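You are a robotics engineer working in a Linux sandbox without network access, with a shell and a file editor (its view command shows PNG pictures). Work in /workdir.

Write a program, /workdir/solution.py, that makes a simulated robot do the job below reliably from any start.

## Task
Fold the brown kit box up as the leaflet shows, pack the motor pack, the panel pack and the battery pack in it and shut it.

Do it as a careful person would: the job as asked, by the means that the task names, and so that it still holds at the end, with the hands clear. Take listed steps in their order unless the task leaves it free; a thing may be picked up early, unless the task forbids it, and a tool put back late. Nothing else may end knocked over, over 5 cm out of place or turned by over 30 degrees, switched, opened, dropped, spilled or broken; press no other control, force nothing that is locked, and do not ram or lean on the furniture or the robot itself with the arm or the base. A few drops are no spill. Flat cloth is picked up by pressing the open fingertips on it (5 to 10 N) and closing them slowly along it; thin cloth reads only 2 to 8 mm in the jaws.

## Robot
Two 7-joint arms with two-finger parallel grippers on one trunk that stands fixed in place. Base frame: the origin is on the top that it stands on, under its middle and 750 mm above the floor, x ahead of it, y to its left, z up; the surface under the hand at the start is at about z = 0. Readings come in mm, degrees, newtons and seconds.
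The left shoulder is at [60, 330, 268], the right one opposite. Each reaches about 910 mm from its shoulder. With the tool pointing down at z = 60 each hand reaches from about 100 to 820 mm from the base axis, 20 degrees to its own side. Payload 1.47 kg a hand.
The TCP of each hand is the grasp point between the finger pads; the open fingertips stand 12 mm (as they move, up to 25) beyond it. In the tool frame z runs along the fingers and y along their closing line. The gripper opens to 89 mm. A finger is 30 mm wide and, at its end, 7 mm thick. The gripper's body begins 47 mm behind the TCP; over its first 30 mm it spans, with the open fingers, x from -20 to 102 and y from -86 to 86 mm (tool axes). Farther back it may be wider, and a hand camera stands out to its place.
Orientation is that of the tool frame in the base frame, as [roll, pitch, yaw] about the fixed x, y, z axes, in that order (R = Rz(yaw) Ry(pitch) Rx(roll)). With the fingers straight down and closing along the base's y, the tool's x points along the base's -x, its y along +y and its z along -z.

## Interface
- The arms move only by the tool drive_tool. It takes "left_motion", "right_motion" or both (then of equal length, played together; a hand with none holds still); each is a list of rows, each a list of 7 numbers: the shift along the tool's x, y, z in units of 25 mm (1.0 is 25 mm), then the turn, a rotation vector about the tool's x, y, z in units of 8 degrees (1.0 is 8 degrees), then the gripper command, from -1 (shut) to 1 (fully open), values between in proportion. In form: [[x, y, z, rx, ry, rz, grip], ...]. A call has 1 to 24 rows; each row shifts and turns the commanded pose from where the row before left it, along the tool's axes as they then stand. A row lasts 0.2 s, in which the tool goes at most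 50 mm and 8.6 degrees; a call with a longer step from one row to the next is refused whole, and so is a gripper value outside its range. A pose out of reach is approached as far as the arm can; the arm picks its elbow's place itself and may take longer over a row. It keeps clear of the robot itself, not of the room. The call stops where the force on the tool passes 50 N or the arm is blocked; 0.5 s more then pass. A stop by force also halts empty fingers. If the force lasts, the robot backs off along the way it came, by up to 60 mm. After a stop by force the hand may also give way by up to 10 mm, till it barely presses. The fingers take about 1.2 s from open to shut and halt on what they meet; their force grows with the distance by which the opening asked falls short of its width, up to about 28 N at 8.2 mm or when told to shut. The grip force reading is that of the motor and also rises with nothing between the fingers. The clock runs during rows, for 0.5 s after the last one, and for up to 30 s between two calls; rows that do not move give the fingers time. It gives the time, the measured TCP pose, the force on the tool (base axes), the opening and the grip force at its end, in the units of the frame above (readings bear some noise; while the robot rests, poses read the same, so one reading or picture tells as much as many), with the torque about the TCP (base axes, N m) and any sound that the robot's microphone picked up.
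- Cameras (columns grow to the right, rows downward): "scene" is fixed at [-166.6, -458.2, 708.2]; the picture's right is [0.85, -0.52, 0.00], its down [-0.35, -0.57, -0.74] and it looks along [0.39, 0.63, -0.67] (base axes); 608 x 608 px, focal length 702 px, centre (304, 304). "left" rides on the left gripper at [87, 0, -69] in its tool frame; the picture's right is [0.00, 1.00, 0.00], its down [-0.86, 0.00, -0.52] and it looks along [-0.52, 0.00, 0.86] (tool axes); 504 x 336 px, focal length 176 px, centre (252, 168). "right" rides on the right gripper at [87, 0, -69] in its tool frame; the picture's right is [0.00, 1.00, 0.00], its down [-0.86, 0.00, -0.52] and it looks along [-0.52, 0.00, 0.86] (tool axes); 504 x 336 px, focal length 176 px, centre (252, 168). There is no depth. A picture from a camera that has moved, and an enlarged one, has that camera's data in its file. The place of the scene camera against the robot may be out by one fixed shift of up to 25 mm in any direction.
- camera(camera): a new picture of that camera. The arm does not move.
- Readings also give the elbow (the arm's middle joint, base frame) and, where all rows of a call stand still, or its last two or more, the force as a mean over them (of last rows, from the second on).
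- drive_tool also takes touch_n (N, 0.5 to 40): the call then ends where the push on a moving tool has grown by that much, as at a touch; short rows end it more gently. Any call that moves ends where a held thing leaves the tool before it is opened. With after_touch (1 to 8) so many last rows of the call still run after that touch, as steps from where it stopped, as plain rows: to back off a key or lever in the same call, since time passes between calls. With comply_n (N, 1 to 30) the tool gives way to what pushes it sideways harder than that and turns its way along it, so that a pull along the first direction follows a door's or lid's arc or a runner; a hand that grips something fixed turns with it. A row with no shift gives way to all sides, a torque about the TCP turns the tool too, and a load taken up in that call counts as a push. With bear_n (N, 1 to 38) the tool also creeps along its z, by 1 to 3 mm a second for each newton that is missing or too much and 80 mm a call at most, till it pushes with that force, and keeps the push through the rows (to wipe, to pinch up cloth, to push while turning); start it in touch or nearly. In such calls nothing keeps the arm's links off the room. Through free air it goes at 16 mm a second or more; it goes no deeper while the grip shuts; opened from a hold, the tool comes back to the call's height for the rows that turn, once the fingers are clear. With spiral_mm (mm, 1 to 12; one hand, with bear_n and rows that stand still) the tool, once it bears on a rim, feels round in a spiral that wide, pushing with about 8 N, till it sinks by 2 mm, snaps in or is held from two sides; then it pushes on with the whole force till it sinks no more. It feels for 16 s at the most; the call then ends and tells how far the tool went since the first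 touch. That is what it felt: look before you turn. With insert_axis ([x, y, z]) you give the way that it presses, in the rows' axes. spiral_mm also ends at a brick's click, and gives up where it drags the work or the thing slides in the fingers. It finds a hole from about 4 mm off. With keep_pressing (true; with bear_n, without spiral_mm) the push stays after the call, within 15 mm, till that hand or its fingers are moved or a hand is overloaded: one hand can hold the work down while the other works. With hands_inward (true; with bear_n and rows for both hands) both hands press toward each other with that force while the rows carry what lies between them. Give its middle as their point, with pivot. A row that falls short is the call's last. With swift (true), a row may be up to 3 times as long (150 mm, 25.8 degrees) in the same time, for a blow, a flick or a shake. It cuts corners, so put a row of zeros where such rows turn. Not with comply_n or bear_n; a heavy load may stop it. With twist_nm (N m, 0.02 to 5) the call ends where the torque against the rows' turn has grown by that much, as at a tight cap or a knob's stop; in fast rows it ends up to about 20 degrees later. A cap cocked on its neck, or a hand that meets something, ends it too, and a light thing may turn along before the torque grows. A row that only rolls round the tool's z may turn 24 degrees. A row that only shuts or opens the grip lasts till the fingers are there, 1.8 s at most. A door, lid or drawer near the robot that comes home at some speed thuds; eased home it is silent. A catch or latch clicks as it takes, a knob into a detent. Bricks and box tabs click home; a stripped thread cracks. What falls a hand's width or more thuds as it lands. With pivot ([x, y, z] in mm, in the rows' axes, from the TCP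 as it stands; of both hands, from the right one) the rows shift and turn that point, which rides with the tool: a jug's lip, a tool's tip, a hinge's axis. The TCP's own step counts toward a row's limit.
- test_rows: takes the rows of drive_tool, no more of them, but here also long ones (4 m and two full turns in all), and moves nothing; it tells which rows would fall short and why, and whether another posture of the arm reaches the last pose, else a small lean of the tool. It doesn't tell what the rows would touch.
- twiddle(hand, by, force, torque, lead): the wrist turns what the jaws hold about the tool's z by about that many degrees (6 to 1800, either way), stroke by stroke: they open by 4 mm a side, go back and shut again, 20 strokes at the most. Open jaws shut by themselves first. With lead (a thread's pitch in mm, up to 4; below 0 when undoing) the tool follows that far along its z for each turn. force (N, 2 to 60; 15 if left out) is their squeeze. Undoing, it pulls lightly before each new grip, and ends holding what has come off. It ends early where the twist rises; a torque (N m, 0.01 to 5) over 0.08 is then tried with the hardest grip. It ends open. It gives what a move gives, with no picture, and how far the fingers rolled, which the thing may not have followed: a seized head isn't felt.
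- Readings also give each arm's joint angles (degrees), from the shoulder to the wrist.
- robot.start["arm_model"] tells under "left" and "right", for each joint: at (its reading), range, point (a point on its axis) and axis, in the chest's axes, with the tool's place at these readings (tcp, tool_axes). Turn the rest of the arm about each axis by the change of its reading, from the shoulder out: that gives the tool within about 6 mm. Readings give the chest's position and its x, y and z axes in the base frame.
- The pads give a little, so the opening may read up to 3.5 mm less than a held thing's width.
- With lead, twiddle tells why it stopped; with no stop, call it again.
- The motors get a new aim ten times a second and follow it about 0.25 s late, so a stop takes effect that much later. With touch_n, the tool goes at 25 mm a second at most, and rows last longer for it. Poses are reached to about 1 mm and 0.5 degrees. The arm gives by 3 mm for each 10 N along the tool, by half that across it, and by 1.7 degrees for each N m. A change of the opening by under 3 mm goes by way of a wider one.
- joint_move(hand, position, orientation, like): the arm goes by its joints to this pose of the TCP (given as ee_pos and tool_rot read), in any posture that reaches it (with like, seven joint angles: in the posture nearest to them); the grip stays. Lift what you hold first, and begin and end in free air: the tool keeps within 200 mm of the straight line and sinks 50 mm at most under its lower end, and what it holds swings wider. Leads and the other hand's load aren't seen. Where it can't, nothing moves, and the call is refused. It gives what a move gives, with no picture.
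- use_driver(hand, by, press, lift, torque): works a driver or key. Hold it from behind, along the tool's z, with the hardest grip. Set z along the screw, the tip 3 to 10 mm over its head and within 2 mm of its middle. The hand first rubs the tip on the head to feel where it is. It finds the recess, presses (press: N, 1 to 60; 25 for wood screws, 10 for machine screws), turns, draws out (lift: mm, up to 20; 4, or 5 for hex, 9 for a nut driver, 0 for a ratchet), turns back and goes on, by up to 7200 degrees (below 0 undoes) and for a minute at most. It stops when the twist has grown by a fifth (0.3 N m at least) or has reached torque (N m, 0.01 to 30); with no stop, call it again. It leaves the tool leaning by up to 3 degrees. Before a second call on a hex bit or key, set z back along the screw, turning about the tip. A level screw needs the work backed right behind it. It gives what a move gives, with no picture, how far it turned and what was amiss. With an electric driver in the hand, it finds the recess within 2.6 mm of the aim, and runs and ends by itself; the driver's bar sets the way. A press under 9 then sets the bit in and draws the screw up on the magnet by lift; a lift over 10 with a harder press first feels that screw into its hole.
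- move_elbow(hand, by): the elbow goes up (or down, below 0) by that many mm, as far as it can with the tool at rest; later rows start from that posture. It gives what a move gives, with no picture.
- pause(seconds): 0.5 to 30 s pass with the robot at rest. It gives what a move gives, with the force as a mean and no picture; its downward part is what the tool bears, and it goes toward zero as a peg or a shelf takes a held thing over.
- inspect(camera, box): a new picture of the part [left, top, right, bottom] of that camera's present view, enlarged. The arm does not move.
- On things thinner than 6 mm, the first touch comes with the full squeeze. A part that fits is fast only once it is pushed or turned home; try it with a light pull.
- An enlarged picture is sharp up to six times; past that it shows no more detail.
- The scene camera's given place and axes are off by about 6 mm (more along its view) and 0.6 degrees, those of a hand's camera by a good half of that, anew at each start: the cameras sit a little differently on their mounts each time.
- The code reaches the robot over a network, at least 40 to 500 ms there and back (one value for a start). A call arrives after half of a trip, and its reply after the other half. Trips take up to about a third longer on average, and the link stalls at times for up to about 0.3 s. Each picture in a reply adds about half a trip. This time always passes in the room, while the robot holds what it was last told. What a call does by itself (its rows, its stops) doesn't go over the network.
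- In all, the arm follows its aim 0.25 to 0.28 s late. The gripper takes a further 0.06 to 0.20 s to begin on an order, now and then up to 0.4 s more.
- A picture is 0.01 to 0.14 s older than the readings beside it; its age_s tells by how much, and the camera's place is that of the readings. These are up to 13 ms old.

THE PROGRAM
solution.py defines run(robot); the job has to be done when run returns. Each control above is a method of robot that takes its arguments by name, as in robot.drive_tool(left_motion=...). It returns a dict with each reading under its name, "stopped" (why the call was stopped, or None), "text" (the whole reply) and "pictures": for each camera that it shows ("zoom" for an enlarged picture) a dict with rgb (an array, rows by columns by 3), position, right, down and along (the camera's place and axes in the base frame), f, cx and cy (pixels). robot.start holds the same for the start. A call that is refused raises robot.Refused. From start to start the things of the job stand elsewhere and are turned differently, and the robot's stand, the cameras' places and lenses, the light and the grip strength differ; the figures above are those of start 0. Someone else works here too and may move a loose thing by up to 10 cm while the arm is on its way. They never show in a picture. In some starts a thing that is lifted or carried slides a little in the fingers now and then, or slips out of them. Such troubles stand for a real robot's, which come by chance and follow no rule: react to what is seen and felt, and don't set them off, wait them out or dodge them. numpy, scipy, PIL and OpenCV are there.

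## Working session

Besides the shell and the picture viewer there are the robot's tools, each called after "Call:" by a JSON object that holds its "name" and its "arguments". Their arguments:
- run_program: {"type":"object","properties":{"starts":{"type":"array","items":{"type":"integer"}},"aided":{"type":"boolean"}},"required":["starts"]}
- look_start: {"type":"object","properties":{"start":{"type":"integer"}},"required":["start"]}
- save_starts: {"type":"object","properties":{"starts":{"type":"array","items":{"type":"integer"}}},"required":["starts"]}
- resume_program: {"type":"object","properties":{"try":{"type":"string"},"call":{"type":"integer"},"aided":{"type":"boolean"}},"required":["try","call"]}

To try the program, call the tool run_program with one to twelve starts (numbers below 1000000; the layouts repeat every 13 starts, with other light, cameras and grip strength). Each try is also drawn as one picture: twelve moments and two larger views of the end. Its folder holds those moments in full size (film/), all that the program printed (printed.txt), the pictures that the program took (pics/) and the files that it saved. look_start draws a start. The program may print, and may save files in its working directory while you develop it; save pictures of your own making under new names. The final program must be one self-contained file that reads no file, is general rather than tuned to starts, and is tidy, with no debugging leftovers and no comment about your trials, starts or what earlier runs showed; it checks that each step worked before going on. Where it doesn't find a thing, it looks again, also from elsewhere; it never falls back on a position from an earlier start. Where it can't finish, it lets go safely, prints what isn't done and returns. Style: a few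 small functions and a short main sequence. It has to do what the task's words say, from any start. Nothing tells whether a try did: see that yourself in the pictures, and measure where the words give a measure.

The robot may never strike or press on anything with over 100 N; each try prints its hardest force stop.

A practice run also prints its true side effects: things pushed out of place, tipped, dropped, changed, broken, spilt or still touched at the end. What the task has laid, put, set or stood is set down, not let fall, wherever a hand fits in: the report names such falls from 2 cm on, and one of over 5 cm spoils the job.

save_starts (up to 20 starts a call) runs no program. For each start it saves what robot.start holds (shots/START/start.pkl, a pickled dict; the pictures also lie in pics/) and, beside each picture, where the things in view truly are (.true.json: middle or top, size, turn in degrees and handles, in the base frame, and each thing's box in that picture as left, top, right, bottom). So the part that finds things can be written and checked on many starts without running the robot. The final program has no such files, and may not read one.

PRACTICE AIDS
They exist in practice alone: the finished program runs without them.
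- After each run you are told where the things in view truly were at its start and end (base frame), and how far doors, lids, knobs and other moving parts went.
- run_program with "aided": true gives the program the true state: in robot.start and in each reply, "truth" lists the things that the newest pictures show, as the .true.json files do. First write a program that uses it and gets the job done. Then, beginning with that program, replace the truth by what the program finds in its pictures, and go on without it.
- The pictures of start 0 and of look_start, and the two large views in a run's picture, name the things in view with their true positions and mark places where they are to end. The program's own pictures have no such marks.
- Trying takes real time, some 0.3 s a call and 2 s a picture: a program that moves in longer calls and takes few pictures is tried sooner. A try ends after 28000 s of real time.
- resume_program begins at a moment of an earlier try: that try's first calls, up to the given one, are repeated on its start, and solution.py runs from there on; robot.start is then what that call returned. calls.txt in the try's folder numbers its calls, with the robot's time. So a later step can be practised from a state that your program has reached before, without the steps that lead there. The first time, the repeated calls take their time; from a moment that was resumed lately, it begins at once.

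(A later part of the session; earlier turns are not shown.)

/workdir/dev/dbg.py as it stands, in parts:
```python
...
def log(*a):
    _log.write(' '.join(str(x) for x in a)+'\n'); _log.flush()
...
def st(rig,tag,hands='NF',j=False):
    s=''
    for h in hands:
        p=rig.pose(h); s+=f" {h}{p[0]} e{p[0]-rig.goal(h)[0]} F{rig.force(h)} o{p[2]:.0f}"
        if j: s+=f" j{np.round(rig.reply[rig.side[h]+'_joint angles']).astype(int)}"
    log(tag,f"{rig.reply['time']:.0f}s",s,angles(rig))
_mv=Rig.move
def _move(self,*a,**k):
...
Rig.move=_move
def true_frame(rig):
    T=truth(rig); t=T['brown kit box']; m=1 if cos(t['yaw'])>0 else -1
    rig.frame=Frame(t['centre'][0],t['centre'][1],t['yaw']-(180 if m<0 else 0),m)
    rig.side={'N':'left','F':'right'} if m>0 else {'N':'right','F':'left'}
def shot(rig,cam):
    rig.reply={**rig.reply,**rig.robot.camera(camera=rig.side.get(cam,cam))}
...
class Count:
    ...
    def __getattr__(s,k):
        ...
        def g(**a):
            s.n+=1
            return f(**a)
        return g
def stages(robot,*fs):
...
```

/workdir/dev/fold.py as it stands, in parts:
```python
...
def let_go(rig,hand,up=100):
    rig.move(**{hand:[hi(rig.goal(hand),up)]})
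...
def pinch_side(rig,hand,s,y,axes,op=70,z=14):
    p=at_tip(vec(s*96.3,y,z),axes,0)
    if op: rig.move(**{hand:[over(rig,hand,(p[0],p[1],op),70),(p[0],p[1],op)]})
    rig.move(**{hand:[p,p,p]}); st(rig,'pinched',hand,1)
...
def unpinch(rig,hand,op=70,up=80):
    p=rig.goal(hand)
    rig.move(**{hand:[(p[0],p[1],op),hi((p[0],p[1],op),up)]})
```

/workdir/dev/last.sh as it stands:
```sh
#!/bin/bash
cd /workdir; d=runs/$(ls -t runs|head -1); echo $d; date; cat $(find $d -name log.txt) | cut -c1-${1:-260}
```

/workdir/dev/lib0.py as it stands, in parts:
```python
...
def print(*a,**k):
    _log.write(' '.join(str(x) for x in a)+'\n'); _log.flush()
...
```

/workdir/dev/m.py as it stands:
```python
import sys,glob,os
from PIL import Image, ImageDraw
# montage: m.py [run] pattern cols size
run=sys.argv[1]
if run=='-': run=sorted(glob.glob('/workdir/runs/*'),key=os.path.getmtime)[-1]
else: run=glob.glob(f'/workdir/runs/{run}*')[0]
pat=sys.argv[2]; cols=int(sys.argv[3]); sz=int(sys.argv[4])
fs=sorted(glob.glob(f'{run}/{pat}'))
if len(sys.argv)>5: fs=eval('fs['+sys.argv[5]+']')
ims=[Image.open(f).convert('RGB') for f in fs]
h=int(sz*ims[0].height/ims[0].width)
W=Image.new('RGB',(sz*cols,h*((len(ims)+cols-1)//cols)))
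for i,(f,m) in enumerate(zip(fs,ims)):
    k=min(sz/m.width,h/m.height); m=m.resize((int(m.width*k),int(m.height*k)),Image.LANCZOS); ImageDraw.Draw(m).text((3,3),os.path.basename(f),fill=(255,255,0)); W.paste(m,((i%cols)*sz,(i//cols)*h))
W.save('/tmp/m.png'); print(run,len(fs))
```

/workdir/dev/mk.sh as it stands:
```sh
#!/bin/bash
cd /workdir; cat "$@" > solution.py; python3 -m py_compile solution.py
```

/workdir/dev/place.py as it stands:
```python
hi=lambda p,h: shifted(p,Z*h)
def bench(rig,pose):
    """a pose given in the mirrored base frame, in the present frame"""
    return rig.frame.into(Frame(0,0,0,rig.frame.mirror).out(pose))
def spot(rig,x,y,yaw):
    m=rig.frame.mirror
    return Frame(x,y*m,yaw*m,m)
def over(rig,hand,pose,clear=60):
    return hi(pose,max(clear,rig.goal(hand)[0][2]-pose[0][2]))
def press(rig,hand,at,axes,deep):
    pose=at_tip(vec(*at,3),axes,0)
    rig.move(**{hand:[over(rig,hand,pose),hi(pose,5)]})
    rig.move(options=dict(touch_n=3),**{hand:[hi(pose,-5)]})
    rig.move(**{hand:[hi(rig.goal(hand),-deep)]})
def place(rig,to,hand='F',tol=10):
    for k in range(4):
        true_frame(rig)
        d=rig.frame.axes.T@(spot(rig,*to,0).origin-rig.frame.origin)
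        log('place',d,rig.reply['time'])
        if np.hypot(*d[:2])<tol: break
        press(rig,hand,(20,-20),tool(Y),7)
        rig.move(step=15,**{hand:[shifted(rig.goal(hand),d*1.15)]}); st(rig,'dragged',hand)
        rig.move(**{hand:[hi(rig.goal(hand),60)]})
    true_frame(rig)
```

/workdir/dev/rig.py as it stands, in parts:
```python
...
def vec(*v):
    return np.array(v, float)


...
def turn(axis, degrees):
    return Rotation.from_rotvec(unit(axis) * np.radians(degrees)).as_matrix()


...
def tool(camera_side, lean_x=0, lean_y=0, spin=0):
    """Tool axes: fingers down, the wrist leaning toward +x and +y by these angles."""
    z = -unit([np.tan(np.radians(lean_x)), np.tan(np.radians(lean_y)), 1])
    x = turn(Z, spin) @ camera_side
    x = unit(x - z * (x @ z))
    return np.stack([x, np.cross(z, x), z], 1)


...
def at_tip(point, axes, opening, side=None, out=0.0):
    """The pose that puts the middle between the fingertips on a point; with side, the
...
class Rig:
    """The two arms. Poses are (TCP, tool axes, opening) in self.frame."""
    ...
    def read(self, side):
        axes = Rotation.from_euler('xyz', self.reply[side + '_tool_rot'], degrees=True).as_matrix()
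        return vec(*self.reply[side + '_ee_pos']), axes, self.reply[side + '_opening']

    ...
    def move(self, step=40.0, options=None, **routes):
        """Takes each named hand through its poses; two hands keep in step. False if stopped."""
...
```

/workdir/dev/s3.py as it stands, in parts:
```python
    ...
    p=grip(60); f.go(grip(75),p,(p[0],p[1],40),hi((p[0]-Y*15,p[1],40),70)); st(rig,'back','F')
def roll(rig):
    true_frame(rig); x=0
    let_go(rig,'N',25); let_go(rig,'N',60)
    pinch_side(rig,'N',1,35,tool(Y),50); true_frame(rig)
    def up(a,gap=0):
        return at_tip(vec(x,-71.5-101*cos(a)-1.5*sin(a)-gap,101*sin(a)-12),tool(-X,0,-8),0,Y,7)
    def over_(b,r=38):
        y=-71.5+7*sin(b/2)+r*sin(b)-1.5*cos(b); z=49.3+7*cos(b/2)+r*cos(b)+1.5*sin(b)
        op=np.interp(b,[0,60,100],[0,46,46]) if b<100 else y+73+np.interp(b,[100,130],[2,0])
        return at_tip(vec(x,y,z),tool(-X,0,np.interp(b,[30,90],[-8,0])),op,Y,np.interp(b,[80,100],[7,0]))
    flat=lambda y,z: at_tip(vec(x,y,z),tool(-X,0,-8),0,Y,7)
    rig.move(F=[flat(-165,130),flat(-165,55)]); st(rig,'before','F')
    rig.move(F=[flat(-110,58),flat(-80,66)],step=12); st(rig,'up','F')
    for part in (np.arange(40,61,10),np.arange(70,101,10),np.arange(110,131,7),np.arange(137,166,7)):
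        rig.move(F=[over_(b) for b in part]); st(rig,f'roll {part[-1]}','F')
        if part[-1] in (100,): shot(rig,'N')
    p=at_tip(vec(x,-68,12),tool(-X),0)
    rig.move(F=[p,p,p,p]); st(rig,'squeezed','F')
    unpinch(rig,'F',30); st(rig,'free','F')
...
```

Call:
{"name": "resume_program", "arguments": {"try": "036_start3", "call": 75, "aided": true}}

```text
start 3: the program ran to its end; ended at 157 s after 16 calls; force stops 0; side effects: kit box inner is still touched; kit box right side is still touched; picture: runs/037_start3/film.png
truly, at the start (base frame, mm): brown kit box middle [174.0, 145.0, 2.0], turned -12.0 degrees; motor pack middle [197.0, -169.0, 22.0], turned -63.0 degrees; brown kit box inside top [174.0, 147.0, 3.0], turned -12.0 degrees; panel pack middle [270.0, -140.0, 17.0], turned -72.0 degrees; battery pack middle [342.0, -111.0, 18.0], turned -60.0 degrees; box leaflet middle [473.0, 211.0, 133.0], turned -81.0 degrees; brown kit box right back ear middle [312.0, 213.0, 2.0], turned to 0.0 degrees (shut 90.0, open 0.0); brown kit box right side middle [292.0, 120.0, 2.0], turned to 0.0 degrees (shut 90.0, open 0.0); brown kit box right lid wing middle [321.0, 307.0, 2.0], turned to 0.0 degrees (shut 90.0, open 0.0); pack board middle [270.0, -140.0, 4.0], turned -68.0 degrees; brown kit box right front ear middle [272.0, 25.0, 2.0], turned to -0.0 degrees (shut 90.0, open 0.0); brown kit box back wall middle [194.0, 239.0, 2.0], turned to -0.0 degrees (shut 90.0, open 0.0); brown kit box lid middle [213.0, 327.0, 2.0], turned to 0.0 degrees (shut 90.0, open 0.0); brown kit box lid flap middle [231.0, 411.0, 2.0], turned to 0.0 degrees (shut 90.0, open 0.0); brown kit box front wall middle [154.0, 52.0, 2.0], turned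 to -0.0 degrees (shut 90.0, open 0.0); brown kit box wall top middle [148.0, 25.0, 2.0], turned to -0.0 degrees (shut 90.0, open 0.0)
truly, at the end (base frame, mm): brown kit box middle [195.0, 147.0, 2.0], turned 5.0 degrees; motor pack middle [197.0, -169.0, 22.0], turned -63.0 degrees; brown kit box inside top [195.0, 149.0, 3.0], turned 5.0 degrees; panel pack middle [270.0, -140.0, 17.0], turned -72.0 degrees; battery pack middle [342.0, -111.0, 18.0], turned -60.0 degrees; brown kit box right side middle [291.0, 156.0, 26.0], turned to 89.7 degrees (shut 90.0, open 0.0); brown kit box inner wall middle [201.0, 86.0, 70.0], turned to 52.0 degrees (shut 90.0, open 0.0); brown kit box right back ear middle [258.0, 228.0, 26.0], turned to 75.8 degrees (shut 90.0, open 0.0); brown kit box wall top middle [203.0, 67.0, 52.0], turned to 11.3 degrees (shut 90.0, open 0.0); brown kit box front wall middle [202.0, 71.0, 25.0], turned to 79.3 degrees (shut 90.0, open 0.0); brown kit box right front ear middle [269.0, 85.0, 26.0], turned to 89.0 degrees (shut 90.0, open 0.0); brown kit box left front ear middle [127.0, 70.0, 32.0], turned to 86.2 degrees (shut 90.0, open 0.0); brown kit box back wall middle [186.0, 242.0, 2.0], turned to 0.0 degrees (shut 90.0, open 0.0); brown kit box left side middle [93.0, 137.0, 25.0], turned to 74.7 degrees (shut 90.0, open 0.0); brown kit box right lid wing middle [287.0, 346.0, 2.0], turned to 0.1 degrees (shut 90.0, open 0.0); box leaflet middle [473.0, 211.0, 133.0], turned -81.0 degrees
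truly, parts that move: brown kit box right back ear turns from 90 (shut) to 0 (open) degrees: 0 at the start, 0 to 75.9 on the way, 75.8 at the end; brown kit box right side turns from 90 (shut) to 0 (open) degrees: 0 at the start, 0 to 89.9 on the way, 89.7 at the end; brown kit box right lid wing turns from 90 (shut) to 0 (open) degrees: 0 at the start, 0 to 0.1 on the way, 0.1 at the end; brown kit box right front ear turns from 90 (shut) to 0 (open) degrees: -0 at the start, -0 to 110.4 on the way, 89 at the end; brown kit box back wall turns from 90 (shut) to 0 (open) degrees: -0 at the start, -0 to 0.2 on the way, 0 at the end; brown kit box lid turns from 90 (shut) to 0 (open) degrees: 0 at the start, -0.1 to 0.1 on the way, -0 at the end; brown kit box lid flap turns from 90 (shut) to 0 (open) degrees: 0 at the start, 0 to 0 on the way, 0 at the end; brown kit box front wall turns from 90 (shut) to 0 (open) degrees: -0 at the start, -0.2 to 91.3 on the way, 79.3 at the end
```

```bash
cd /workdir; dev/last.sh 260; python3 dev/m.py - 'film/1[01]*.png' 2 500
```

```text
runs/037_start3
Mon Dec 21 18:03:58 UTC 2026
pinched 140s  N[96.8 34.5 39.2] e[ 0.5 -0.5  0.8] F[-0.5  0.8  2.5] o3 j[ 67 -18 -43 168 -27  28 146] fw=38 iw=24 nfe=74 fbe=76 ffe=86 fs=90 wt=6 box[0 1 2] 0 t0
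before 141s  F[  -0.2 -177.5   81.8] e[0. 0. 0.] F[ 0.1 -0.5  0.2] o0 fw=38 iw=24 nfe=74 fbe=76 ffe=86 fs=90 wt=6 box[0 0 2] 0 t0
up 144s  F[ -0.7 -89.   87.9] e[-0.7  1.3 -1.2] F[-0.7 -2.4  0.9] o0 fw=78 iw=30 nfe=84 ns=67 fbe=76 ffe=89 fs=90 wt=8 box[-1  1  2] 0 t0
roll 60 145s  F[ -0.8 -67.2  95.4] e[0. 0. 0.] F[ 0.2 -1.7  0.8] o46 fw=90 iw=45 nfe=100 ns=69 fbe=76 ffe=90 fs=90 wt=13 box[-1  1  2] 0 t0
roll 100 147s  F[  1.6 -48.7  76.8] e[1.6 3.  4.9] F[-0.7 -0.   9.5] o50 fw=91 iw=60 nfe=105 ns=73 fbe=76 ffe=90 fs=90 wt=16 box[0 1 2] 0 t0
roll 124 149s  F[  3.7 -53.6  60.3] e[ 3.7 -0.4  3.8] F[ 0.  -8.1 12.3] o46 fw=91 iw=58 nfe=103 ns=74 fbe=76 ffe=110 fs=90 wt=15 box[0 1 2] -1 t0
roll 165 150s  F[  3.8 -58.8  48.5] e[3.8 4.3 9.5] F[-2.2 -5.1 21.6] o41 fw=89 iw=66 nfe=97 ns=75 fbe=76 ffe=90 fs=90 wt=12 box[0 2 2] -1 t0
squeezed 152s  F[  4.2 -62.7  46.5] e[ 4.2  5.3 10.1] F[ 0.3 -2.  16.1] o41 fw=84 iw=72 nfe=91 ns=76 fbe=76 ffe=89 fs=90 wt=12 box[0 2 2] -1 t0
free 156s  F[ -0.6 -70.5 104.7] e[0. 0. 0.] F[-1.   0.1  1.6] o30 fw=79 iw=52 nfe=86 ns=75 fbe=76 ffe=89 fs=90 wt=11 box[-1  1  2] -1 t0
==== roll done, calls 14
/workdir/runs/037_start3 2
```

```bash
cd /workdir; grep -n " 1[34][0-9]\." runs/037_start3/calls.txt | tail -12; python3 - <<'E'
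s=open('dev/s3.py').read()
a=s.index('def roll')
s=s[:a]+'''def far_pinch(rig):
    true_frame(rig)
    let_go(rig,'N',25); let_go(rig,'N',60)
    pinch_side(rig,'N',1,35,tool(Y),50)
def roll(rig):
    true_frame(rig)
    def B(x,y,z,op,lean=0,spin=0):
        ax=tool(Y,lean,0,spin); return at_tip(vec(x,y,z),ax,op,turn(Z,spin)@X)
    rig.move(F=[B(-20,-180,130,0),B(-20,-180,55,0)]); st(rig,'before','F')
    rig.move(F=[B(-30,-125,58,0),B(-36,-95,66,0),B(-36,-72,72,0),B(-36,-62,66,30)],step=12); st(rig,'up','F')
    rig.move(F=[B(-36,-60,65,89),B(-36,-60,65,89),B(-36,-60,64,89,-16)],step=4); st(rig,'astride','F',1)
    rig.move(F=[B(-12,-58,60,89,-16)],step=6); st(rig,'side in','F')
    rig.move(F=[B(-10,-45,54,89,-11),B(-10,-32,50,89,-8)],step=6); st(rig,'flat','F')
    rig.move(F=[B(-9,-28,44,89,-4)],step=6); st(rig,'caught','F'); shot(rig,'N')
    rig.move(F=[B(-14,-30,44,89,4),B(-14,-38,44,60,0,45),B(-14,-38,44,40,0,90)],step=6); st(rig,'spun','F',1)
    for y,z in ((-42,32),(-50,22),(-58,18)):
        rig.move(F=[B(-14,y,z,y+73,0,90)],step=4); st(rig,'roll','F')
    p=at_tip(vec(-14,-68,14),tool(-X),0)
    rig.move(F=[p,p,p,p]); st(rig,'squeezed','F'); shot(rig,'N')
    unpinch(rig,'F',30); st(rig,'free','F')
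def run(robot):
    stages(robot,roll)
'''
open('dev/s3.py','w').write(s)
E
dev/mk.sh dev/rig.py dev/dbg.py dev/place.py dev/fold.py dev/s2.py dev/s3.py
```

```text
75:75 133.3 s drive_tool
76:76 133.4 s camera
77:77 134.3 s drive_tool
78:78 135.3 s drive_tool
79:79 138.6 s drive_tool
80:80 139.8 s drive_tool
81:81 141.4 s drive_tool
82:82 143.6 s drive_tool
83:83 144.8 s drive_tool
84:84 146.8 s drive_tool
85:85 146.8 s camera
86:86 148.6 s drive_tool
```

Call:
{"name": "resume_program", "arguments": {"try": "037_start3", "call": 80, "aided": true}}

```text
start 3: the program ran to its end; ended at 168 s after 19 calls; force stops 0; side effects: kit box right side is still touched; picture: runs/038_start3/film.png
truly, at the start (base frame, mm): brown kit box middle [174.0, 145.0, 2.0], turned -12.0 degrees; motor pack middle [197.0, -169.0, 22.0], turned -63.0 degrees; brown kit box inside top [174.0, 147.0, 3.0], turned -12.0 degrees; panel pack middle [270.0, -140.0, 17.0], turned -72.0 degrees; battery pack middle [342.0, -111.0, 18.0], turned -60.0 degrees; box leaflet middle [473.0, 211.0, 133.0], turned -81.0 degrees; brown kit box right back ear middle [312.0, 213.0, 2.0], turned to 0.0 degrees (shut 90.0, open 0.0); brown kit box right side middle [292.0, 120.0, 2.0], turned to 0.0 degrees (shut 90.0, open 0.0); brown kit box right lid wing middle [321.0, 307.0, 2.0], turned to 0.0 degrees (shut 90.0, open 0.0); pack board middle [270.0, -140.0, 4.0], turned -68.0 degrees; brown kit box right front ear middle [272.0, 25.0, 2.0], turned to -0.0 degrees (shut 90.0, open 0.0); brown kit box back wall middle [194.0, 239.0, 2.0], turned to -0.0 degrees (shut 90.0, open 0.0); brown kit box lid middle [213.0, 327.0, 2.0], turned to 0.0 degrees (shut 90.0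, open 0.0); brown kit box lid flap middle [231.0, 411.0, 2.0], turned to 0.0 degrees (shut 90.0, open 0.0); brown kit box front wall middle [154.0, 52.0, 2.0], turned to -0.0 degrees (shut 90.0, open 0.0); brown kit box wall top middle [148.0, 25.0, 2.0], turned to -0.0 degrees (shut 90.0, open 0.0)
truly, at the end (base frame, mm): brown kit box middle [217.0, 138.0, 3.0], turned 11.0 degrees; motor pack middle [197.0, -169.0, 22.0], turned -63.0 degrees; brown kit box inside top [217.0, 140.0, 4.0], turned 11.0 degrees; panel pack middle [270.0, -140.0, 17.0], turned -72.0 degrees; battery pack middle [342.0, -111.0, 18.0], turned -60.0 degrees; brown kit box right side middle [311.0, 157.0, 27.0], turned to 91.6 degrees (shut 90.0, open 0.0); brown kit box right back ear middle [270.0, 225.0, 27.0], turned to 75.8 degrees (shut 90.0, open 0.0); brown kit box inner wall middle [239.0, 24.0, 62.0], turned to 34.9 degrees (shut 90.0, open 0.0); brown kit box left front ear middle [157.0, 47.0, 32.0], turned to 71.4 degrees (shut 90.0, open 0.0); brown kit box right front ear middle [296.0, 83.0, 26.0], turned to 88.1 degrees (shut 90.0, open 0.0); brown kit box wall top middle [238.0, 29.0, 36.0], turned to 7.6 degrees (shut 90.0, open 0.0); brown kit box front wall middle [234.0, 50.0, 18.0], turned to 40.3 degrees (shut 90.0, open 0.0); brown kit box back wall middle [198.0, 232.0, 3.0], turned to -0.6 degrees (shut 90.0, open 0.0); brown kit box left side middle [116.0, 118.0, 25.0], turned to 74.8 degrees (shut 90.0, open 0.0); brown kit box right lid wing middle [288.0, 345.0, 3.0], turned to 0.1 degrees (shut 90.0, open 0.0); box leaflet middle [473.0, 211.0, 133.0], turned -81.0 degrees
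truly, parts that move: brown kit box right back ear turns from 90 (shut) to 0 (open) degrees: 0 at the start, 0 to 75.9 on the way, 75.8 at the end; brown kit box right side turns from 90 (shut) to 0 (open) degrees: 0 at the start, 0 to 91.6 on the way, 91.6 at the end; brown kit box right lid wing turns from 90 (shut) to 0 (open) degrees: 0 at the start, 0 to 0.1 on the way, 0.1 at the end; brown kit box right front ear turns from 90 (shut) to 0 (open) degrees: -0 at the start, -0 to 90.1 on the way, 88.1 at the end; brown kit box back wall turns from 90 (shut) to 0 (open) degrees: -0 at the start, -0.6 to 0.2 on the way, -0.6 at the end; brown kit box lid turns from 90 (shut) to 0 (open) degrees: 0 at the start, -0.1 to 0.1 on the way, 0.1 at the end; brown kit box lid flap turns from 90 (shut) to 0 (open) degrees: 0 at the start, 0 to 0 on the way, 0 at the end; brown kit box front wall turns from 90 (shut) to 0 (open) degrees: -0 at the start, -0 to 90.6 on the way, 40.3 at the end
```

```bash
cd /workdir; dev/last.sh 220; python3 dev/m.py - 'pics/*_left.png' 2 600 -2:
```

```text
runs/038_start3
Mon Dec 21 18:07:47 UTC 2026
before 143s  F[ -20.7 -181.5   81.4] e[0. 0. 0.] F[-0.4  0.1 -0.7] o0 fw=38 iw=24 nfe=74 fbe=76 ffe=86 fs=90 wt=6 box[1 0 2] 0 t0
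up 146s  F[-50.2 -61.1  92.2] e[0.8 0.9 1.4] F[ 2.2 -4.3  3.6] o30 fw=91 iw=48 nfe=102 ns=70 fbe=76 ffe=90 fs=90 wt=15 box[0 3 2] -2 t0
astride 150s  F[-81.4 -57.6  65.8] e[0.7 2.4 2.4] F[ 2.1 -0.4  3.8] o89 j[ 88   6  -1 142 -30  34  17] fw=90 iw=53 nbe=-11 nfe=98 ns=74 fbe=76 ffe=90 fs=90 wt=15 box[0 1 2] -1 t0
side in 151s  F[-60.7 -56.1  61.1] e[-2.6  1.9  1.7] F[-4.2 -2.2  4.6] o88 fw=90 iw=57 nbe=-11 nfe=90 ns=86 fbe=76 ffe=90 fs=90 wt=17 box[2 1 2] -1 t0
flat 153s  F[-55.5 -31.5  58.2] e[0.3 0.5 2.4] F[-0.5 -4.7  7.3] o89 fw=91 iw=68 nbe=-11 nfe=90 ns=90 fbe=76 ffe=90 fs=90 wt=24 box[2 1 2] -1 t0
caught 154s  F[-54.6 -25.9  55.9] e[-0.4  2.1  2.9] F[ 0.7 -1.5  4.9] o89 fw=91 iw=74 nbe=-11 nfe=90 ns=90 fbe=76 ffe=90 fs=90 wt=28 box[1 1 2] -1 t0
spun 161s  F[-13.3 -58.5  68. ] e[0. 0. 0.] F[-0.7 -0.3  0.3] o40 j[  63    9   10  136   -3   36 -111] fw=45 iw=44 nbe=-11 nfe=72 ns=75 fbe=76 ffe=88 fs=92 box[ 21 -10   3] 5 t1
roll 162s  F[-14.5 -57.5  55.7] e[0. 0. 0.] F[ 0.5 -0.1 -0.5] o31 fw=45 iw=44 nbe=-11 nfe=72 ns=75 fbe=76 ffe=88 fs=92 box[ 21 -10   3] 5 t1
roll 163s  F[-12.9 -61.2  47.7] e[0. 0. 0.] F[0.6 0.1 0.9] o23 fw=41 iw=44 nbe=-11 nfe=72 ns=75 fbe=76 ffe=88 fs=92 box[ 21 -10   3] 5 t1
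roll 164s  F[-13.7 -65.5  43.8] e[0. 0. 0.] F[ 0.8 -0.5  1.5] o15 fw=40 iw=41 nbe=-11 nfe=72 ns=75 fbe=76 ffe=88 fs=92 box[ 21 -10   3] 5 t1
squeezed 166s  F[-14.3 -67.9  38.6] e[0. 0. 0.] F[-0.6 -0.1  0.4] o0 fw=40 iw=40 nbe=-11 nfe=72 ns=75 fbe=76 ffe=88 fs=92 box[ 21 -10   3] 5 t1
free 168s  F[-15.  -65.8 118.9] e[0. 0. 0.] F[-0.3  0.   0.4] o30 fw=40 iw=35 nfe=71 ns=75 fbe=76 ffe=88 fs=92 box[ 21 -10   3] 5 t1
==== roll done, calls 17
/workdir/runs/038_start3 2
```

```bash
cd /workdir; sed -n 81,99p runs/038_start3/calls.txt | tr '\n' ';'; python3 - <<'E'
from PIL import Image
import glob
fs=sorted(glob.glob('runs/038_start3/pics/*_left.png'))[-2:]+sorted(glob.glob('runs/038_start3/film/*.png'))[-3:-1]
print(fs)
W=Image.new('RGB',(1200,1000))
for i,f in enumerate(fs):
    m=Image.open(f).convert('RGB'); k=600/m.width; W.paste(m.resize((600,int(m.height*k))),((i%2)*600,(i//2)*400))
W.save('/tmp/m.png')
E
```

```text
81 139.7 s camera;82 143.2 s drive_tool;83 146.2 s drive_tool;84 149.6 s drive_tool;85 151.2 s drive_tool;86 153.0 s drive_tool;87 153.8 s drive_tool;88 153.9 s camera;89 156.1 s drive_tool;90 157.4 s drive_tool;91 158.5 s drive_tool;92 160.9 s drive_tool;93 162.1 s drive_tool;94 163.3 s drive_tool;95 164.3 s drive_tool;96 165.8 s drive_tool;97 165.9 s camera;98 167.7 s drive_tool;99 167.8 s inspect;['runs/038_start3/pics/117_left.png', 'runs/038_start3/pics/127_left.png', 'runs/038_start3/film/09_168s.png', 'runs/038_start3/film/10_168s.png']
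```

View /tmp/m.png

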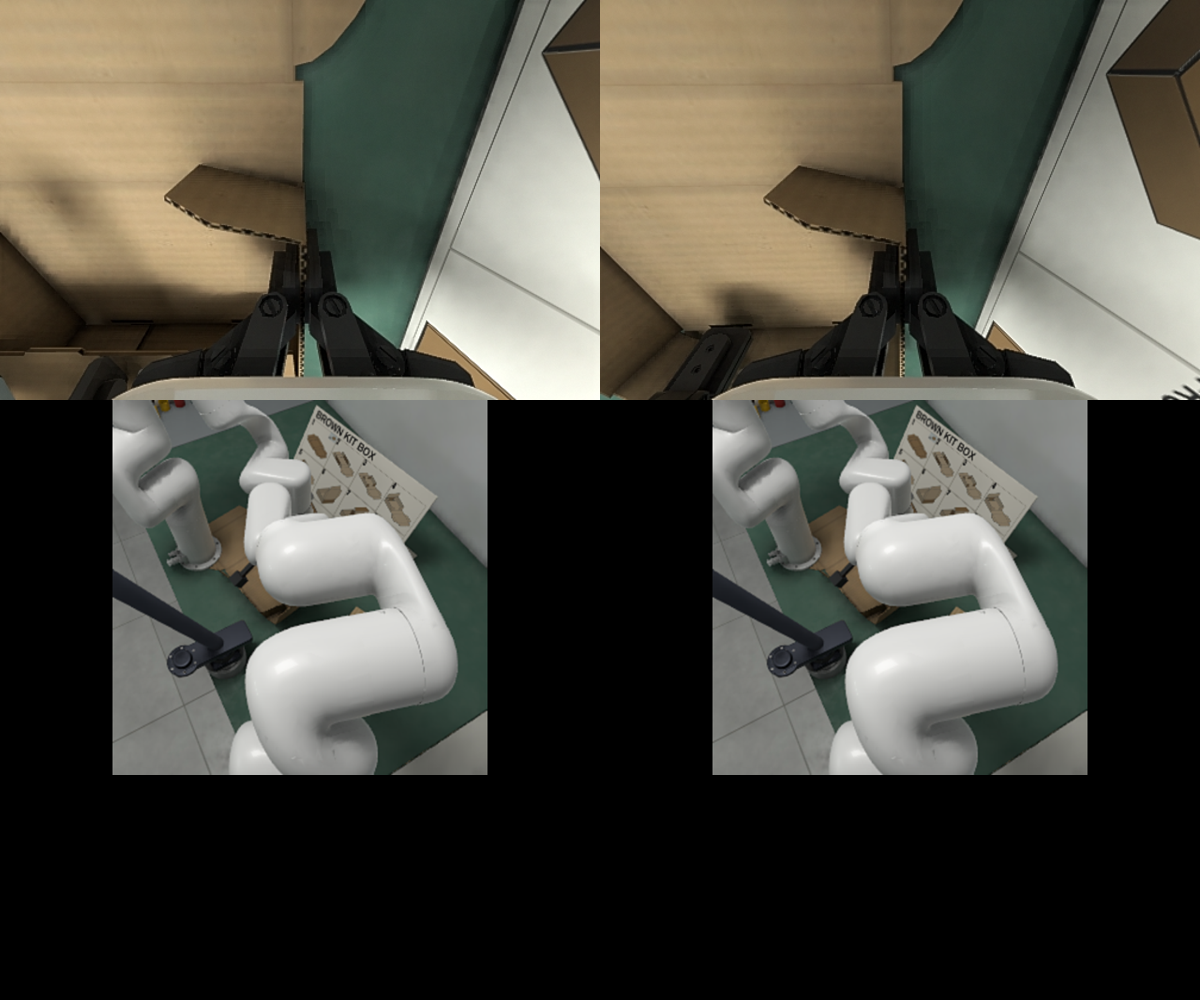

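```bash
cd /workdir; python3 - <<'E'
s=open('dev/dbg.py').read()
a=s.index('_mv=Rig.move'); b=s.index('def true_frame')
s=s[:a]+s[b:]
s=s.replace("            return f(**a)\n","""            r=f(**a)
            for l in r.get('text','').split('\\n') if k not in('camera','inspect','test_rows') else []:
                if l and not l.startswith(('stops so','time','left_','right_','chest','left joints','right joints')) and 'changed by as much' not in l: log('   !',s.n,l[:200])
            return r
""")
open('dev/dbg.py','w').write(s)
s=open('dev/s3.py').read()
a=s.index('def roll')
s=s[:a]+'''def roll(rig):
    true_frame(rig)
    def B(x,y,z,op,lean=0,spin=0):
        ax=tool(Y,lean,0,spin); return at_tip(vec(x,y,z),ax,op,turn(Z,spin)@X)
    st(rig,'caught',j=1)
    for p in (B(-14,-30,47,89,4),B(-14,-32,47,75,2,20),B(-14,-35,47,60,0,45),B(-14,-38,47,50,0,70),B(-14,-38,47,40,0,90)):
        rig.move(F=[p],step=10); st(rig,'spin',j=1)
def run(robot):
    stages(robot,roll)
'''
open('dev/s4.py','w').write(s[a:])
E
dev/mk.sh dev/rig.py dev/dbg.py dev/place.py dev/fold.py dev/s2.py dev/s4.py
```

```text
(no output)
```

Call:
{"name": "resume_program", "arguments": {"try": "038_start3", "call": 87, "aided": true}}

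```text
start 3: the program ran to its end; ended at 163 s after 9 calls; force stops 1, the hardest at 57 N; side effects: kit box inner is still touched; kit box right side is still touched; picture: runs/039_start3/film.png
truly, at the start (base frame, mm): brown kit box middle [174.0, 145.0, 2.0], turned -12.0 degrees; motor pack middle [197.0, -169.0, 22.0], turned -63.0 degrees; brown kit box inside top [174.0, 147.0, 3.0], turned -12.0 degrees; panel pack middle [270.0, -140.0, 17.0], turned -72.0 degrees; battery pack middle [342.0, -111.0, 18.0], turned -60.0 degrees; box leaflet middle [473.0, 211.0, 133.0], turned -81.0 degrees; brown kit box right back ear middle [312.0, 213.0, 2.0], turned to 0.0 degrees (shut 90.0, open 0.0); brown kit box right side middle [292.0, 120.0, 2.0], turned to 0.0 degrees (shut 90.0, open 0.0); brown kit box right lid wing middle [321.0, 307.0, 2.0], turned to 0.0 degrees (shut 90.0, open 0.0); pack board middle [270.0, -140.0, 4.0], turned -68.0 degrees; brown kit box right front ear middle [272.0, 25.0, 2.0], turned to -0.0 degrees (shut 90.0, open 0.0); brown kit box back wall middle [194.0, 239.0, 2.0], turned to -0.0 degrees (shut 90.0, open 0.0); brown kit box lid middle [213.0, 327.0, 2.0], turned to 0.0 degrees (shut 90.0, open 0.0); brown kit box lid flap middle [231.0, 411.0, 2.0], turned to 0.0 degrees (shut 90.0, open 0.0); brown kit box front wall middle [154.0, 52.0, 2.0], turned to -0.0 degrees (shut 90.0, open 0.0); brown kit box wall top middle [148.0, 25.0, 2.0], turned to -0.0 degrees (shut 90.0, open 0.0)
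truly, at the end (base frame, mm): brown kit box middle [241.0, 135.0, 3.0], turned 20.0 degrees; motor pack middle [197.0, -169.0, 22.0], turned -63.0 degrees; panel pack middle [270.0, -140.0, 17.0], turned -72.0 degrees; brown kit box right side middle [331.0, 167.0, 28.0], turned to 92.0 degrees (shut 90.0, open 0.0); brown kit box right back ear middle [282.0, 228.0, 27.0], turned to 75.8 degrees (shut 90.0, open 0.0); brown kit box left side middle [145.0, 100.0, 25.0], turned to 76.0 degrees (shut 90.0, open 0.0); brown kit box left front ear middle [195.0, 44.0, 32.0], turned to 86.9 degrees (shut 90.0, open 0.0); brown kit box inner wall middle [259.0, 82.0, 64.0], turned to 63.3 degrees (shut 90.0, open 0.0); brown kit box wall top middle [267.0, 60.0, 54.0], turned to 18.3 degrees (shut 90.0, open 0.0); brown kit box right front ear middle [327.0, 93.0, 27.0], turned to 90.1 degrees (shut 90.0, open 0.0); brown kit box front wall middle [266.0, 63.0, 27.0], turned to 81.0 degrees (shut 90.0, open 0.0); brown kit box back wall middle [209.0, 225.0, 3.0], turned to 0.1 degrees (shut 90.0, open 0.0); brown kit box left back ear middle [108.0, 188.0, 23.0], turned to -11.1 degrees (shut 90.0, open 0.0); box leaflet middle [473.0, 211.0, 133.0], turned -81.0 degrees; brown kit box right lid wing middle [282.0, 350.0, 5.0], turned to 0.1 degrees (shut 90.0, open 0.0); brown kit box lid middle [179.0, 310.0, 3.0], turned to -0.0 degrees (shut 90.0, open 0.0)
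truly, parts that move: brown kit box right back ear turns from 90 (shut) to 0 (open) degrees: 0 at the start, 0 to 75.9 on the way, 75.8 at the end; brown kit box right side turns from 90 (shut) to 0 (open) degrees: 0 at the start, 0 to 92.1 on the way, 92 at the end; brown kit box right lid wing turns from 90 (shut) to 0 (open) degrees: 0 at the start, 0 to 0.1 on the way, 0.1 at the end; brown kit box right front ear turns from 90 (shut) to 0 (open) degrees: -0 at the start, -0 to 90.1 on the way, 90.1 at the end; brown kit box back wall turns from 90 (shut) to 0 (open) degrees: -0 at the start, -0.7 to 0.1 on the way, 0.1 at the end; brown kit box lid turns from 90 (shut) to 0 (open) degrees: 0 at the start, 0 to 0 on the way, -0 at the end; brown kit box lid flap turns from 90 (shut) to 0 (open) degrees: 0 at the start, 0 to 0 on the way, 0 at the end; brown kit box front wall turns from 90 (shut) to 0 (open) degrees: -0 at the start, -0 to 90.6 on the way, 81 at the end
```

```bash
cd /workdir; dev/last.sh 300
```

```text
runs/039_start3
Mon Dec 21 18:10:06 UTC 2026
caught 154s  N[96.4 35.3 38.6] e[0. 0. 0.] F[1.7 3.8 0. ] o3 j[ 68 -18 -44 169 -28  27 146] F[-55.2 -28.   56.1] e[0. 0. 0.] F[-1.  -1.2  5.5] o89 j[ 82  13  -2 133  -7  33  -9] fw=90 iw=75 nbe=-11 nfe=90 ns=90 fbe=76 ffe=90 fs=90 wt=27 box[0 0 2] 0 t0
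spin 155s  N[95.5 34.8 38.7] e[-0.9 -0.5  0.1] F[-0.2  0.2  0. ] o3 j[ 68 -18 -44 169 -28  27 146] F[-56.6 -29.1  62.5] e[0.9 0.9 0.3] F[ 0.6 -0.1  4.4] o90 j[ 76  13   2 132   5  37 -21] fw=90 iw=77 nbe=-11 nfe=90 ns=86 fbe=76 ffe=90 fs=90 wt=26 box[ 0 -1  2] 1 t0
spin 156s  N[99.2 33.9 39.1] e[ 2.8 -1.4  0.5] F[ 4.8 -1.2 -0.1] o4 j[ 67 -17 -43 168 -28  27 148] F[-50.5 -44.2  65. ] e[-1.9  0.7 -0.4] F[-6.6  1.1  4.8] o77 j[ 73  10   4 134   3  36 -40] fw=86 iw=84 nbe=-11 nfe=89 ns=81 fbe=76 ffe=89 fs=91 wt=24 box[ 6 -9  2] 5 t0
   ! 3 stopped in row 3 (right hand): the held thing left the tool; the commanded pose is now the measured one
   ! 4 stopped in row 3 (right hand): the held thing left the tool; the commanded pose is now the measured one
spin 160s  N[115.4  35.8  40.6] e[3.2 1.2 0. ] F[13.8  4.8 -0.2] o4 j[ 66 -15 -42 167 -29  26 152] F[-40.9 -56.8  68.1] e[-5.7 -0.5  0.2] F[-15.   -3.8   9.6] o63 j[ 69   8   7 136  -1  36 -62] fw=80 iw=72 nbe=-11 nfe=90 ns=76 fbe=76 ffe=89 fs=92 wt=18 box[ 28 -14   3] 10 t1
spin 161s  N[121.   39.3  40.6] e[8.8 4.7 0. ] F[27.4 18.5 -5.7] o8 j[ 65 -15 -42 166 -29  26 153] F[-35.2 -67.2  68.8] e[-12.6  -5.7  -0.9] F[-32.3 -15.4  15.6] o56 j[ 66   8  10 137  -2  38 -88] fw=89 iw=66 nbe=-11 nfe=102 ns=76 fbe=76 ffe=90 fs=92 wt=18 box[ 41 -23   3] 17 t1
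   ! 7 stopped in row 3 (right hand): the force on the tool passed its limit at 57 N (the readings are from after the stop); the commanded pose is now the measured one
FAILED stopped in row 3 (right hand): the force on the tool passed its limit at 57 N (the readings are from after the stop); the commanded pose is now the measured one
at 162s  N[127.2  41.8  41. ] e[0. 0. 0.] F[ 7.7  2.2 -1.1] o5 j[ 64 -14 -42 166 -29  25 153] F[-40.7 -70.5  70.6] e[0. 0. 0.] F[-6.7 -2.6  5.2] o41 j[ 64   8  11 136  -1  40 -96] fw=85 iw=63 nbe=-11 nfe=91 ns=76 fbe=76 ffe=90 fs=92 wt=18 box[ 45 -16   3] 15 t1
```

```bash
cd /workdir; cat > dev/s4.py <<'E'
def roll(rig):
    true_frame(rig)
    def B(x,y,z,op,lean=0,spin=0):
        ax=turn(Z,spin)@tool(Y,lean); return at_tip(vec(x,y,z),ax,op,turn(Z,spin)@X)
    def go(tag,*p,step=10): rig.move(F=list(p),step=step); st(rig,tag,'F')
    go('deeper',B(-9,-24,38,89,-2),step=3)
    go('A up',B(-9,-24,38,89,16))
    go('shut',*[B(-9,-24,38,op,16) for op in (75,60,45,30,15)],B(-9,-26,38,0,5))
    go('spun',B(-9,-32,38,0,5,45),B(-9,-36,38,0,5,90))
    go('astride',B(-9,-36,38,0,25,90),*[B(-9,-36,38,op,25,90) for op in (14,28,42,42)],B(-9,-36,38,40,0,90))
    for y,z in ((-42,30),(-50,22),(-58,18)):
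        go('roll',B(-9,y,z,y+73,0,90),step=4)
    p=at_tip(vec(-9,-68,14),tool(-X),0)
    go('squeezed',p,p,p,p); shot(rig,'N')
    unpinch(rig,'F',30); st(rig,'free','F')
def run(robot):
    stages(robot,roll)
E
dev/mk.sh dev/rig.py dev/dbg.py dev/place.py dev/fold.py dev/s2.py dev/s4.py
```

```text
(no output)
```

Call:
{"name": "resume_program", "arguments": {"try": "038_start3", "call": 87, "aided": true}}

```text
start 3: the program ran to its end; ended at 159 s after 5 calls; force stops 0; side effects: kit box inner is still touched; kit box right side is still touched; picture: runs/040_start3/film.png
truly, at the start (base frame, mm): brown kit box middle [174.0, 145.0, 2.0], turned -12.0 degrees; motor pack middle [197.0, -169.0, 22.0], turned -63.0 degrees; brown kit box inside top [174.0, 147.0, 3.0], turned -12.0 degrees; panel pack middle [270.0, -140.0, 17.0], turned -72.0 degrees; battery pack middle [342.0, -111.0, 18.0], turned -60.0 degrees; box leaflet middle [473.0, 211.0, 133.0], turned -81.0 degrees; brown kit box right back ear middle [312.0, 213.0, 2.0], turned to 0.0 degrees (shut 90.0, open 0.0); brown kit box right side middle [292.0, 120.0, 2.0], turned to 0.0 degrees (shut 90.0, open 0.0); brown kit box right lid wing middle [321.0, 307.0, 2.0], turned to 0.0 degrees (shut 90.0, open 0.0); pack board middle [270.0, -140.0, 4.0], turned -68.0 degrees; brown kit box right front ear middle [272.0, 25.0, 2.0], turned to -0.0 degrees (shut 90.0, open 0.0); brown kit box back wall middle [194.0, 239.0, 2.0], turned to -0.0 degrees (shut 90.0, open 0.0); brown kit box lid middle [213.0, 327.0, 2.0], turned to 0.0 degrees (shut 90.0, open 0.0); brown kit box lid flap middle [231.0, 411.0, 2.0], turned to 0.0 degrees (shut 90.0, open 0.0);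 brown kit box front wall middle [154.0, 52.0, 2.0], turned to -0.0 degrees (shut 90.0, open 0.0); brown kit box wall top middle [148.0, 25.0, 2.0], turned to -0.0 degrees (shut 90.0, open 0.0)
truly, at the end (base frame, mm): brown kit box middle [196.0, 145.0, 2.0], turned 6.0 degrees; motor pack middle [197.0, -169.0, 22.0], turned -63.0 degrees; brown kit box inside top [196.0, 147.0, 3.0], turned 6.0 degrees; brown kit box right side middle [292.0, 155.0, 26.0], turned to 89.9 degrees (shut 90.0, open 0.0); brown kit box inner wall middle [201.0, 96.0, 47.0], turned to 92.8 degrees (shut 90.0, open 0.0); brown kit box right back ear middle [258.0, 227.0, 26.0], turned to 75.8 degrees (shut 90.0, open 0.0); brown kit box wall top middle [204.0, 73.0, 53.0], turned to 22.1 degrees (shut 90.0, open 0.0); brown kit box front wall middle [204.0, 73.0, 26.0], turned to 87.9 degrees (shut 90.0, open 0.0); brown kit box left front ear middle [133.0, 69.0, 29.0], turned to 89.2 degrees (shut 90.0, open 0.0); brown kit box left side middle [97.0, 134.0, 25.0], turned to 81.8 degrees (shut 90.0, open 0.0); brown kit box right front ear middle [270.0, 84.0, 26.0], turned to 89.5 degrees (shut 90.0, open 0.0); brown kit box back wall middle [186.0, 240.0, 2.0], turned to 0.0 degrees (shut 90.0, open 0.0); brown kit box left back ear middle [81.0, 228.0, 25.0], turned to -11.1 degrees (shut 90.0, open 0.0); brown kit box right lid wing middle [285.0, 345.0, 2.0], turned to 0.1 degrees (shut 90.0, open 0.0); box leaflet middle [473.0, 211.0, 133.0], turned -81.0 degrees; brown kit box lid middle [176.0, 330.0, 2.0], turned to 0.0 degrees (shut 90.0, open 0.0)
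truly, parts that move: brown kit box right back ear turns from 90 (shut) to 0 (open) degrees: 0 at the start, 0 to 75.8 on the way, 75.8 at the end; brown kit box right side turns from 90 (shut) to 0 (open) degrees: 0 at the start, 0 to 90.2 on the way, 89.9 at the end; brown kit box right lid wing turns from 90 (shut) to 0 (open) degrees: 0 at the start, 0 to 0.1 on the way, 0.1 at the end; brown kit box right front ear turns from 90 (shut) to 0 (open) degrees: -0 at the start, -0 to 90 on the way, 89.5 at the end; brown kit box back wall turns from 90 (shut) to 0 (open) degrees: -0 at the start, -0 to -0 on the way, 0 at the end; brown kit box lid turns from 90 (shut) to 0 (open) degrees: 0 at the start, 0 to 0 on the way, 0 at the end; brown kit box lid flap turns from 90 (shut) to 0 (open) degrees: 0 at the start, 0 to 0 on the way, 0 at the end; brown kit box front wall turns from 90 (shut) to 0 (open) degrees: -0 at the start, -0 to 90.5 on the way, 87.9 at the end
```

```bash
cd /workdir; dev/last.sh 200
```

```text
runs/040_start3
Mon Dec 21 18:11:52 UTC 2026
deeper 155s  F[-54.1 -23.8  48.5] e[-0.2  0.2 -0. ] F[-0.4 -0.6  4.9] o89 fw=90 iw=90 nbe=-11 nfe=90 ns=91 fbe=76 ffe=90 fs=90 wt=28 box[0 0 2] 0 t0
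A up 157s  F[-47.3 -23.8  61.2] e[ 1.2  0.2 -0.7] F[0.1 1.1 3.2] o89 fw=88 iw=92 nbe=-11 nfe=90 ns=82 fbe=76 ffe=90 fs=90 wt=24 box[ 0 -2  2] 1 t0
   ! 3 right hand out of reach, approached as far as the arm can: row 4 (row 4: the arm would meet the other arm; short by 7.0 mm and 0.0 degrees)
FAILED a pose was out of reach
at 159s  N[95.7 34.4 38.6] e[-0.8 -0.9  0. ] F[-1.4 -1.7  0.5] o3 j[ 68 -18 -44 169 -28  27 146] F[-21.2 -24.   66.6] e[-14.3   2.    4.3] F[1.1 0.7 3.4] o31 j[ 33  23  38 123   2  46 -26] fw=88 iw=93
```

```bash
cd /workdir; python3 - <<'E'
s=open('dev/s4.py').read()
a=s.index("    go('deeper'"); b=s.index("    for y,z in")
s=s[:a]+'''    go('A up',B(-20,-26,47,80,-2),B(-32,-26,47,68,8),step=6)
    go('shut',*[B(-32,-26,47,op,8) for op in (55,42,30,15)],B(-32,-26,47,0,0))
    go('spun',B(-32,-29,47,0,0,45),B(-32,-32,47,0,0,90))
    go('astride',B(-32,-32,47,0,18,90),*[B(-32,-32,47,op,18,90) for op in (14,28,45,45)],B(-32,-33,43,43,0,90))
'''+s[b:].replace('-9,','-32,').replace("((-42,30)","((-36,36),(-42,28)")
open('dev/s4.py','w').write(s)
E
dev/mk.sh dev/rig.py dev/dbg.py dev/place.py dev/fold.py dev/s2.py dev/s4.py
```

```text
(no output)
```

Call:
{"name": "resume_program", "arguments": {"try": "038_start3", "call": 87, "aided": true}}

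```text
start 3: the program ran to its end; ended at 176 s after 16 calls; force stops 0; side effects: kit box right side is still touched; picture: runs/041_start3/film.png
truly, at the start (base frame, mm): brown kit box middle [174.0, 145.0, 2.0], turned -12.0 degrees; motor pack middle [197.0, -169.0, 22.0], turned -63.0 degrees; brown kit box inside top [174.0, 147.0, 3.0], turned -12.0 degrees; panel pack middle [270.0, -140.0, 17.0], turned -72.0 degrees; battery pack middle [342.0, -111.0, 18.0], turned -60.0 degrees; box leaflet middle [473.0, 211.0, 133.0], turned -81.0 degrees; brown kit box right back ear middle [312.0, 213.0, 2.0], turned to 0.0 degrees (shut 90.0, open 0.0); brown kit box right side middle [292.0, 120.0, 2.0], turned to 0.0 degrees (shut 90.0, open 0.0); brown kit box right lid wing middle [321.0, 307.0, 2.0], turned to 0.0 degrees (shut 90.0, open 0.0); pack board middle [270.0, -140.0, 4.0], turned -68.0 degrees; brown kit box right front ear middle [272.0, 25.0, 2.0], turned to -0.0 degrees (shut 90.0, open 0.0); brown kit box back wall middle [194.0, 239.0, 2.0], turned to -0.0 degrees (shut 90.0, open 0.0); brown kit box lid middle [213.0, 327.0, 2.0], turned to 0.0 degrees (shut 90.0, open 0.0); brown kit box lid flap middle [231.0, 411.0, 2.0], turned to 0.0 degrees (shut 90.0, open 0.0); brown kit box front wall middle [154.0, 52.0, 2.0], turned to -0.0 degrees (shut 90.0, open 0.0); brown kit box wall top middle [148.0, 25.0, 2.0], turned to -0.0 degrees (shut 90.0, open 0.0)
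truly, at the end (base frame, mm): brown kit box middle [196.0, 146.0, 2.0], turned 6.0 degrees; motor pack middle [197.0, -169.0, 22.0], turned -63.0 degrees; brown kit box inside top [196.0, 148.0, 3.0], turned 6.0 degrees; panel pack middle [270.0, -140.0, 17.0], turned -72.0 degrees; battery pack middle [342.0, -111.0, 18.0], turned -60.0 degrees; brown kit box right side middle [292.0, 156.0, 26.0], turned to 89.9 degrees (shut 90.0, open 0.0); brown kit box right back ear middle [258.0, 227.0, 26.0], turned to 75.8 degrees (shut 90.0, open 0.0); brown kit box inner wall middle [204.0, 63.0, 59.0], turned to 69.3 degrees (shut 90.0, open 0.0); brown kit box wall top middle [206.0, 44.0, 43.0], turned to 24.6 degrees (shut 90.0, open 0.0); brown kit box left front ear middle [128.0, 63.0, 32.0], turned to 75.9 degrees (shut 90.0, open 0.0); brown kit box front wall middle [205.0, 60.0, 21.0], turned to 51.7 degrees (shut 90.0, open 0.0); brown kit box right front ear middle [270.0, 83.0, 26.0], turned to 87.2 degrees (shut 90.0, open 0.0); brown kit box back wall middle [186.0, 241.0, 2.0], turned to 0.0 degrees (shut 90.0, open 0.0); brown kit box left side middle [94.0, 136.0, 25.0], turned to 74.9 degrees (shut 90.0, open 0.0); brown kit box right lid wing middle [287.0, 345.0, 2.0], turned to 0.9 degrees (shut 90.0, open 0.0); box leaflet middle [473.0, 211.0, 133.0], turned -81.0 degrees
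truly, parts that move: brown kit box right back ear turns from 90 (shut) to 0 (open) degrees: 0 at the start, 0 to 75.8 on the way, 75.8 at the end; brown kit box right side turns from 90 (shut) to 0 (open) degrees: 0 at the start, 0 to 90.2 on the way, 89.9 at the end; brown kit box right lid wing turns from 90 (shut) to 0 (open) degrees: 0 at the start, 0 to 0.9 on the way, 0.9 at the end; brown kit box right front ear turns from 90 (shut) to 0 (open) degrees: -0 at the start, -0 to 91.5 on the way, 87.2 at the end; brown kit box back wall turns from 90 (shut) to 0 (open) degrees: -0 at the start, -0.2 to -0 on the way, 0 at the end; brown kit box lid turns from 90 (shut) to 0 (open) degrees: 0 at the start, 0 to 0 on the way, 0 at the end; brown kit box lid flap turns from 90 (shut) to 0 (open) degrees: 0 at the start, 0 to 0 on the way, 0 at the end; brown kit box front wall turns from 90 (shut) to 0 (open) degrees: -0 at the start, -0 to 90.6 on the way, 51.7 at the end
```

```bash
cd /workdir; dev/last.sh 200
```

```text
runs/041_start3
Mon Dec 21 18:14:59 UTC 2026
   ! 1 stopped in row 4 (right hand): the held thing left the tool; the commanded pose is now the measured one
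A up 157s  F[-62.4 -25.8  71.1] e[0.6 0.2 0.5] F[0.6 0.4 4. ] o68 fw=88 iw=87 nbe=-11 nfe=89 ns=81 fbe=76 ffe=90 fs=90 wt=23 box[ 0 -1  2] 1 t0
shut 158s  F[-32.4 -25.7  71.1] e[-0.4  0.3 -0.3] F[-1.5  0.6  3.2] o0 fw=88 iw=89 nbe=-11 nfe=89 ns=81 fbe=76 ffe=90 fs=90 wt=21 box[ 0 -1  2] 1 t0
   ! 4 stopped in row 3 (right hand): the held thing left the tool; the commanded pose is now the measured one
   ! 5 stopped in row 3 (right hand): the held thing left the tool; the commanded pose is now the measured one
spun 164s  F[-32.9 -32.6  70.9] e[-0.9 -0.6 -0.5] F[-1.8 -0.2  2.4] o0 fw=87 iw=89 nbe=-11 nfe=89 ns=81 fbe=76 ffe=89 fs=90 wt=20 box[ 1 -2  2] 1 t0
astride 166s  F[-31.9 -53.7  66.9] e[0.1 0.8 0.2] F[0.  0.5 4.6] o43 fw=90 iw=90 nbe=-11 nfe=91 ns=81 fbe=76 ffe=90 fs=90 wt=19 box[ 0 -2  2] 1 t0
roll 167s  F[-31.6 -54.6  63.5] e[ 0.4 -0.1  3.2] F[-2.7 -7.7 12.6] o40 fw=91 iw=96 nbe=-11 nfe=92 ns=82 fbe=76 ffe=91 fs=90 wt=19 box[ 0 -1  2] 1 t0
roll 169s  F[-31.7 -57.4  58. ] e[0.3 0.1 5.3] F[-2.6 -6.6 15.9] o34 fw=91 iw=105 nbe=-11 nfe=91 ns=83 fbe=76 ffe=92 fs=90 wt=22 box[ 0 -1  2] 1 t0
roll 171s  F[-31.5 -60.6  53.3] e[0.5 0.9 6.3] F[-1.4 -4.6 16.7] o28 fw=90 iw=114 nbe=-11 nfe=90 ns=84 fbe=76 ffe=90 fs=90 wt=26 box[ 1 -1  2] 1 t0
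roll 172s  F[-31.6 -62.8  50. ] e[0.4 2.7 6.9] F[-1.8  0.6 14.6] o24 fw=90 iw=118 nbe=-11 nfe=90 ns=85 fbe=76 ffe=90 fs=90 wt=30 box[ 1 -1  2] 1 t0
squeezed 174s  F[-31.5 -68.2  43.3] e[ 0.5 -0.2  4.9] F[-1.3 -6.3 16.5] o12 fw=91 iw=125 nbe=-11 nfe=90 ns=87 fbe=76 ffe=90 fs=90 wt=49 box[ 1 -1  2] 1 t0
free 176s  F[-33.8 -68.8 116.8] e[0. 0. 0.] F[ 0.3  1.1 -0.1] o30 fw=52 iw=69 nfe=76 ns=75 fbe=76 ffe=87 fs=90 wt=25 box[ 0 -1  2] 1 t0
==== roll done, calls 14
```

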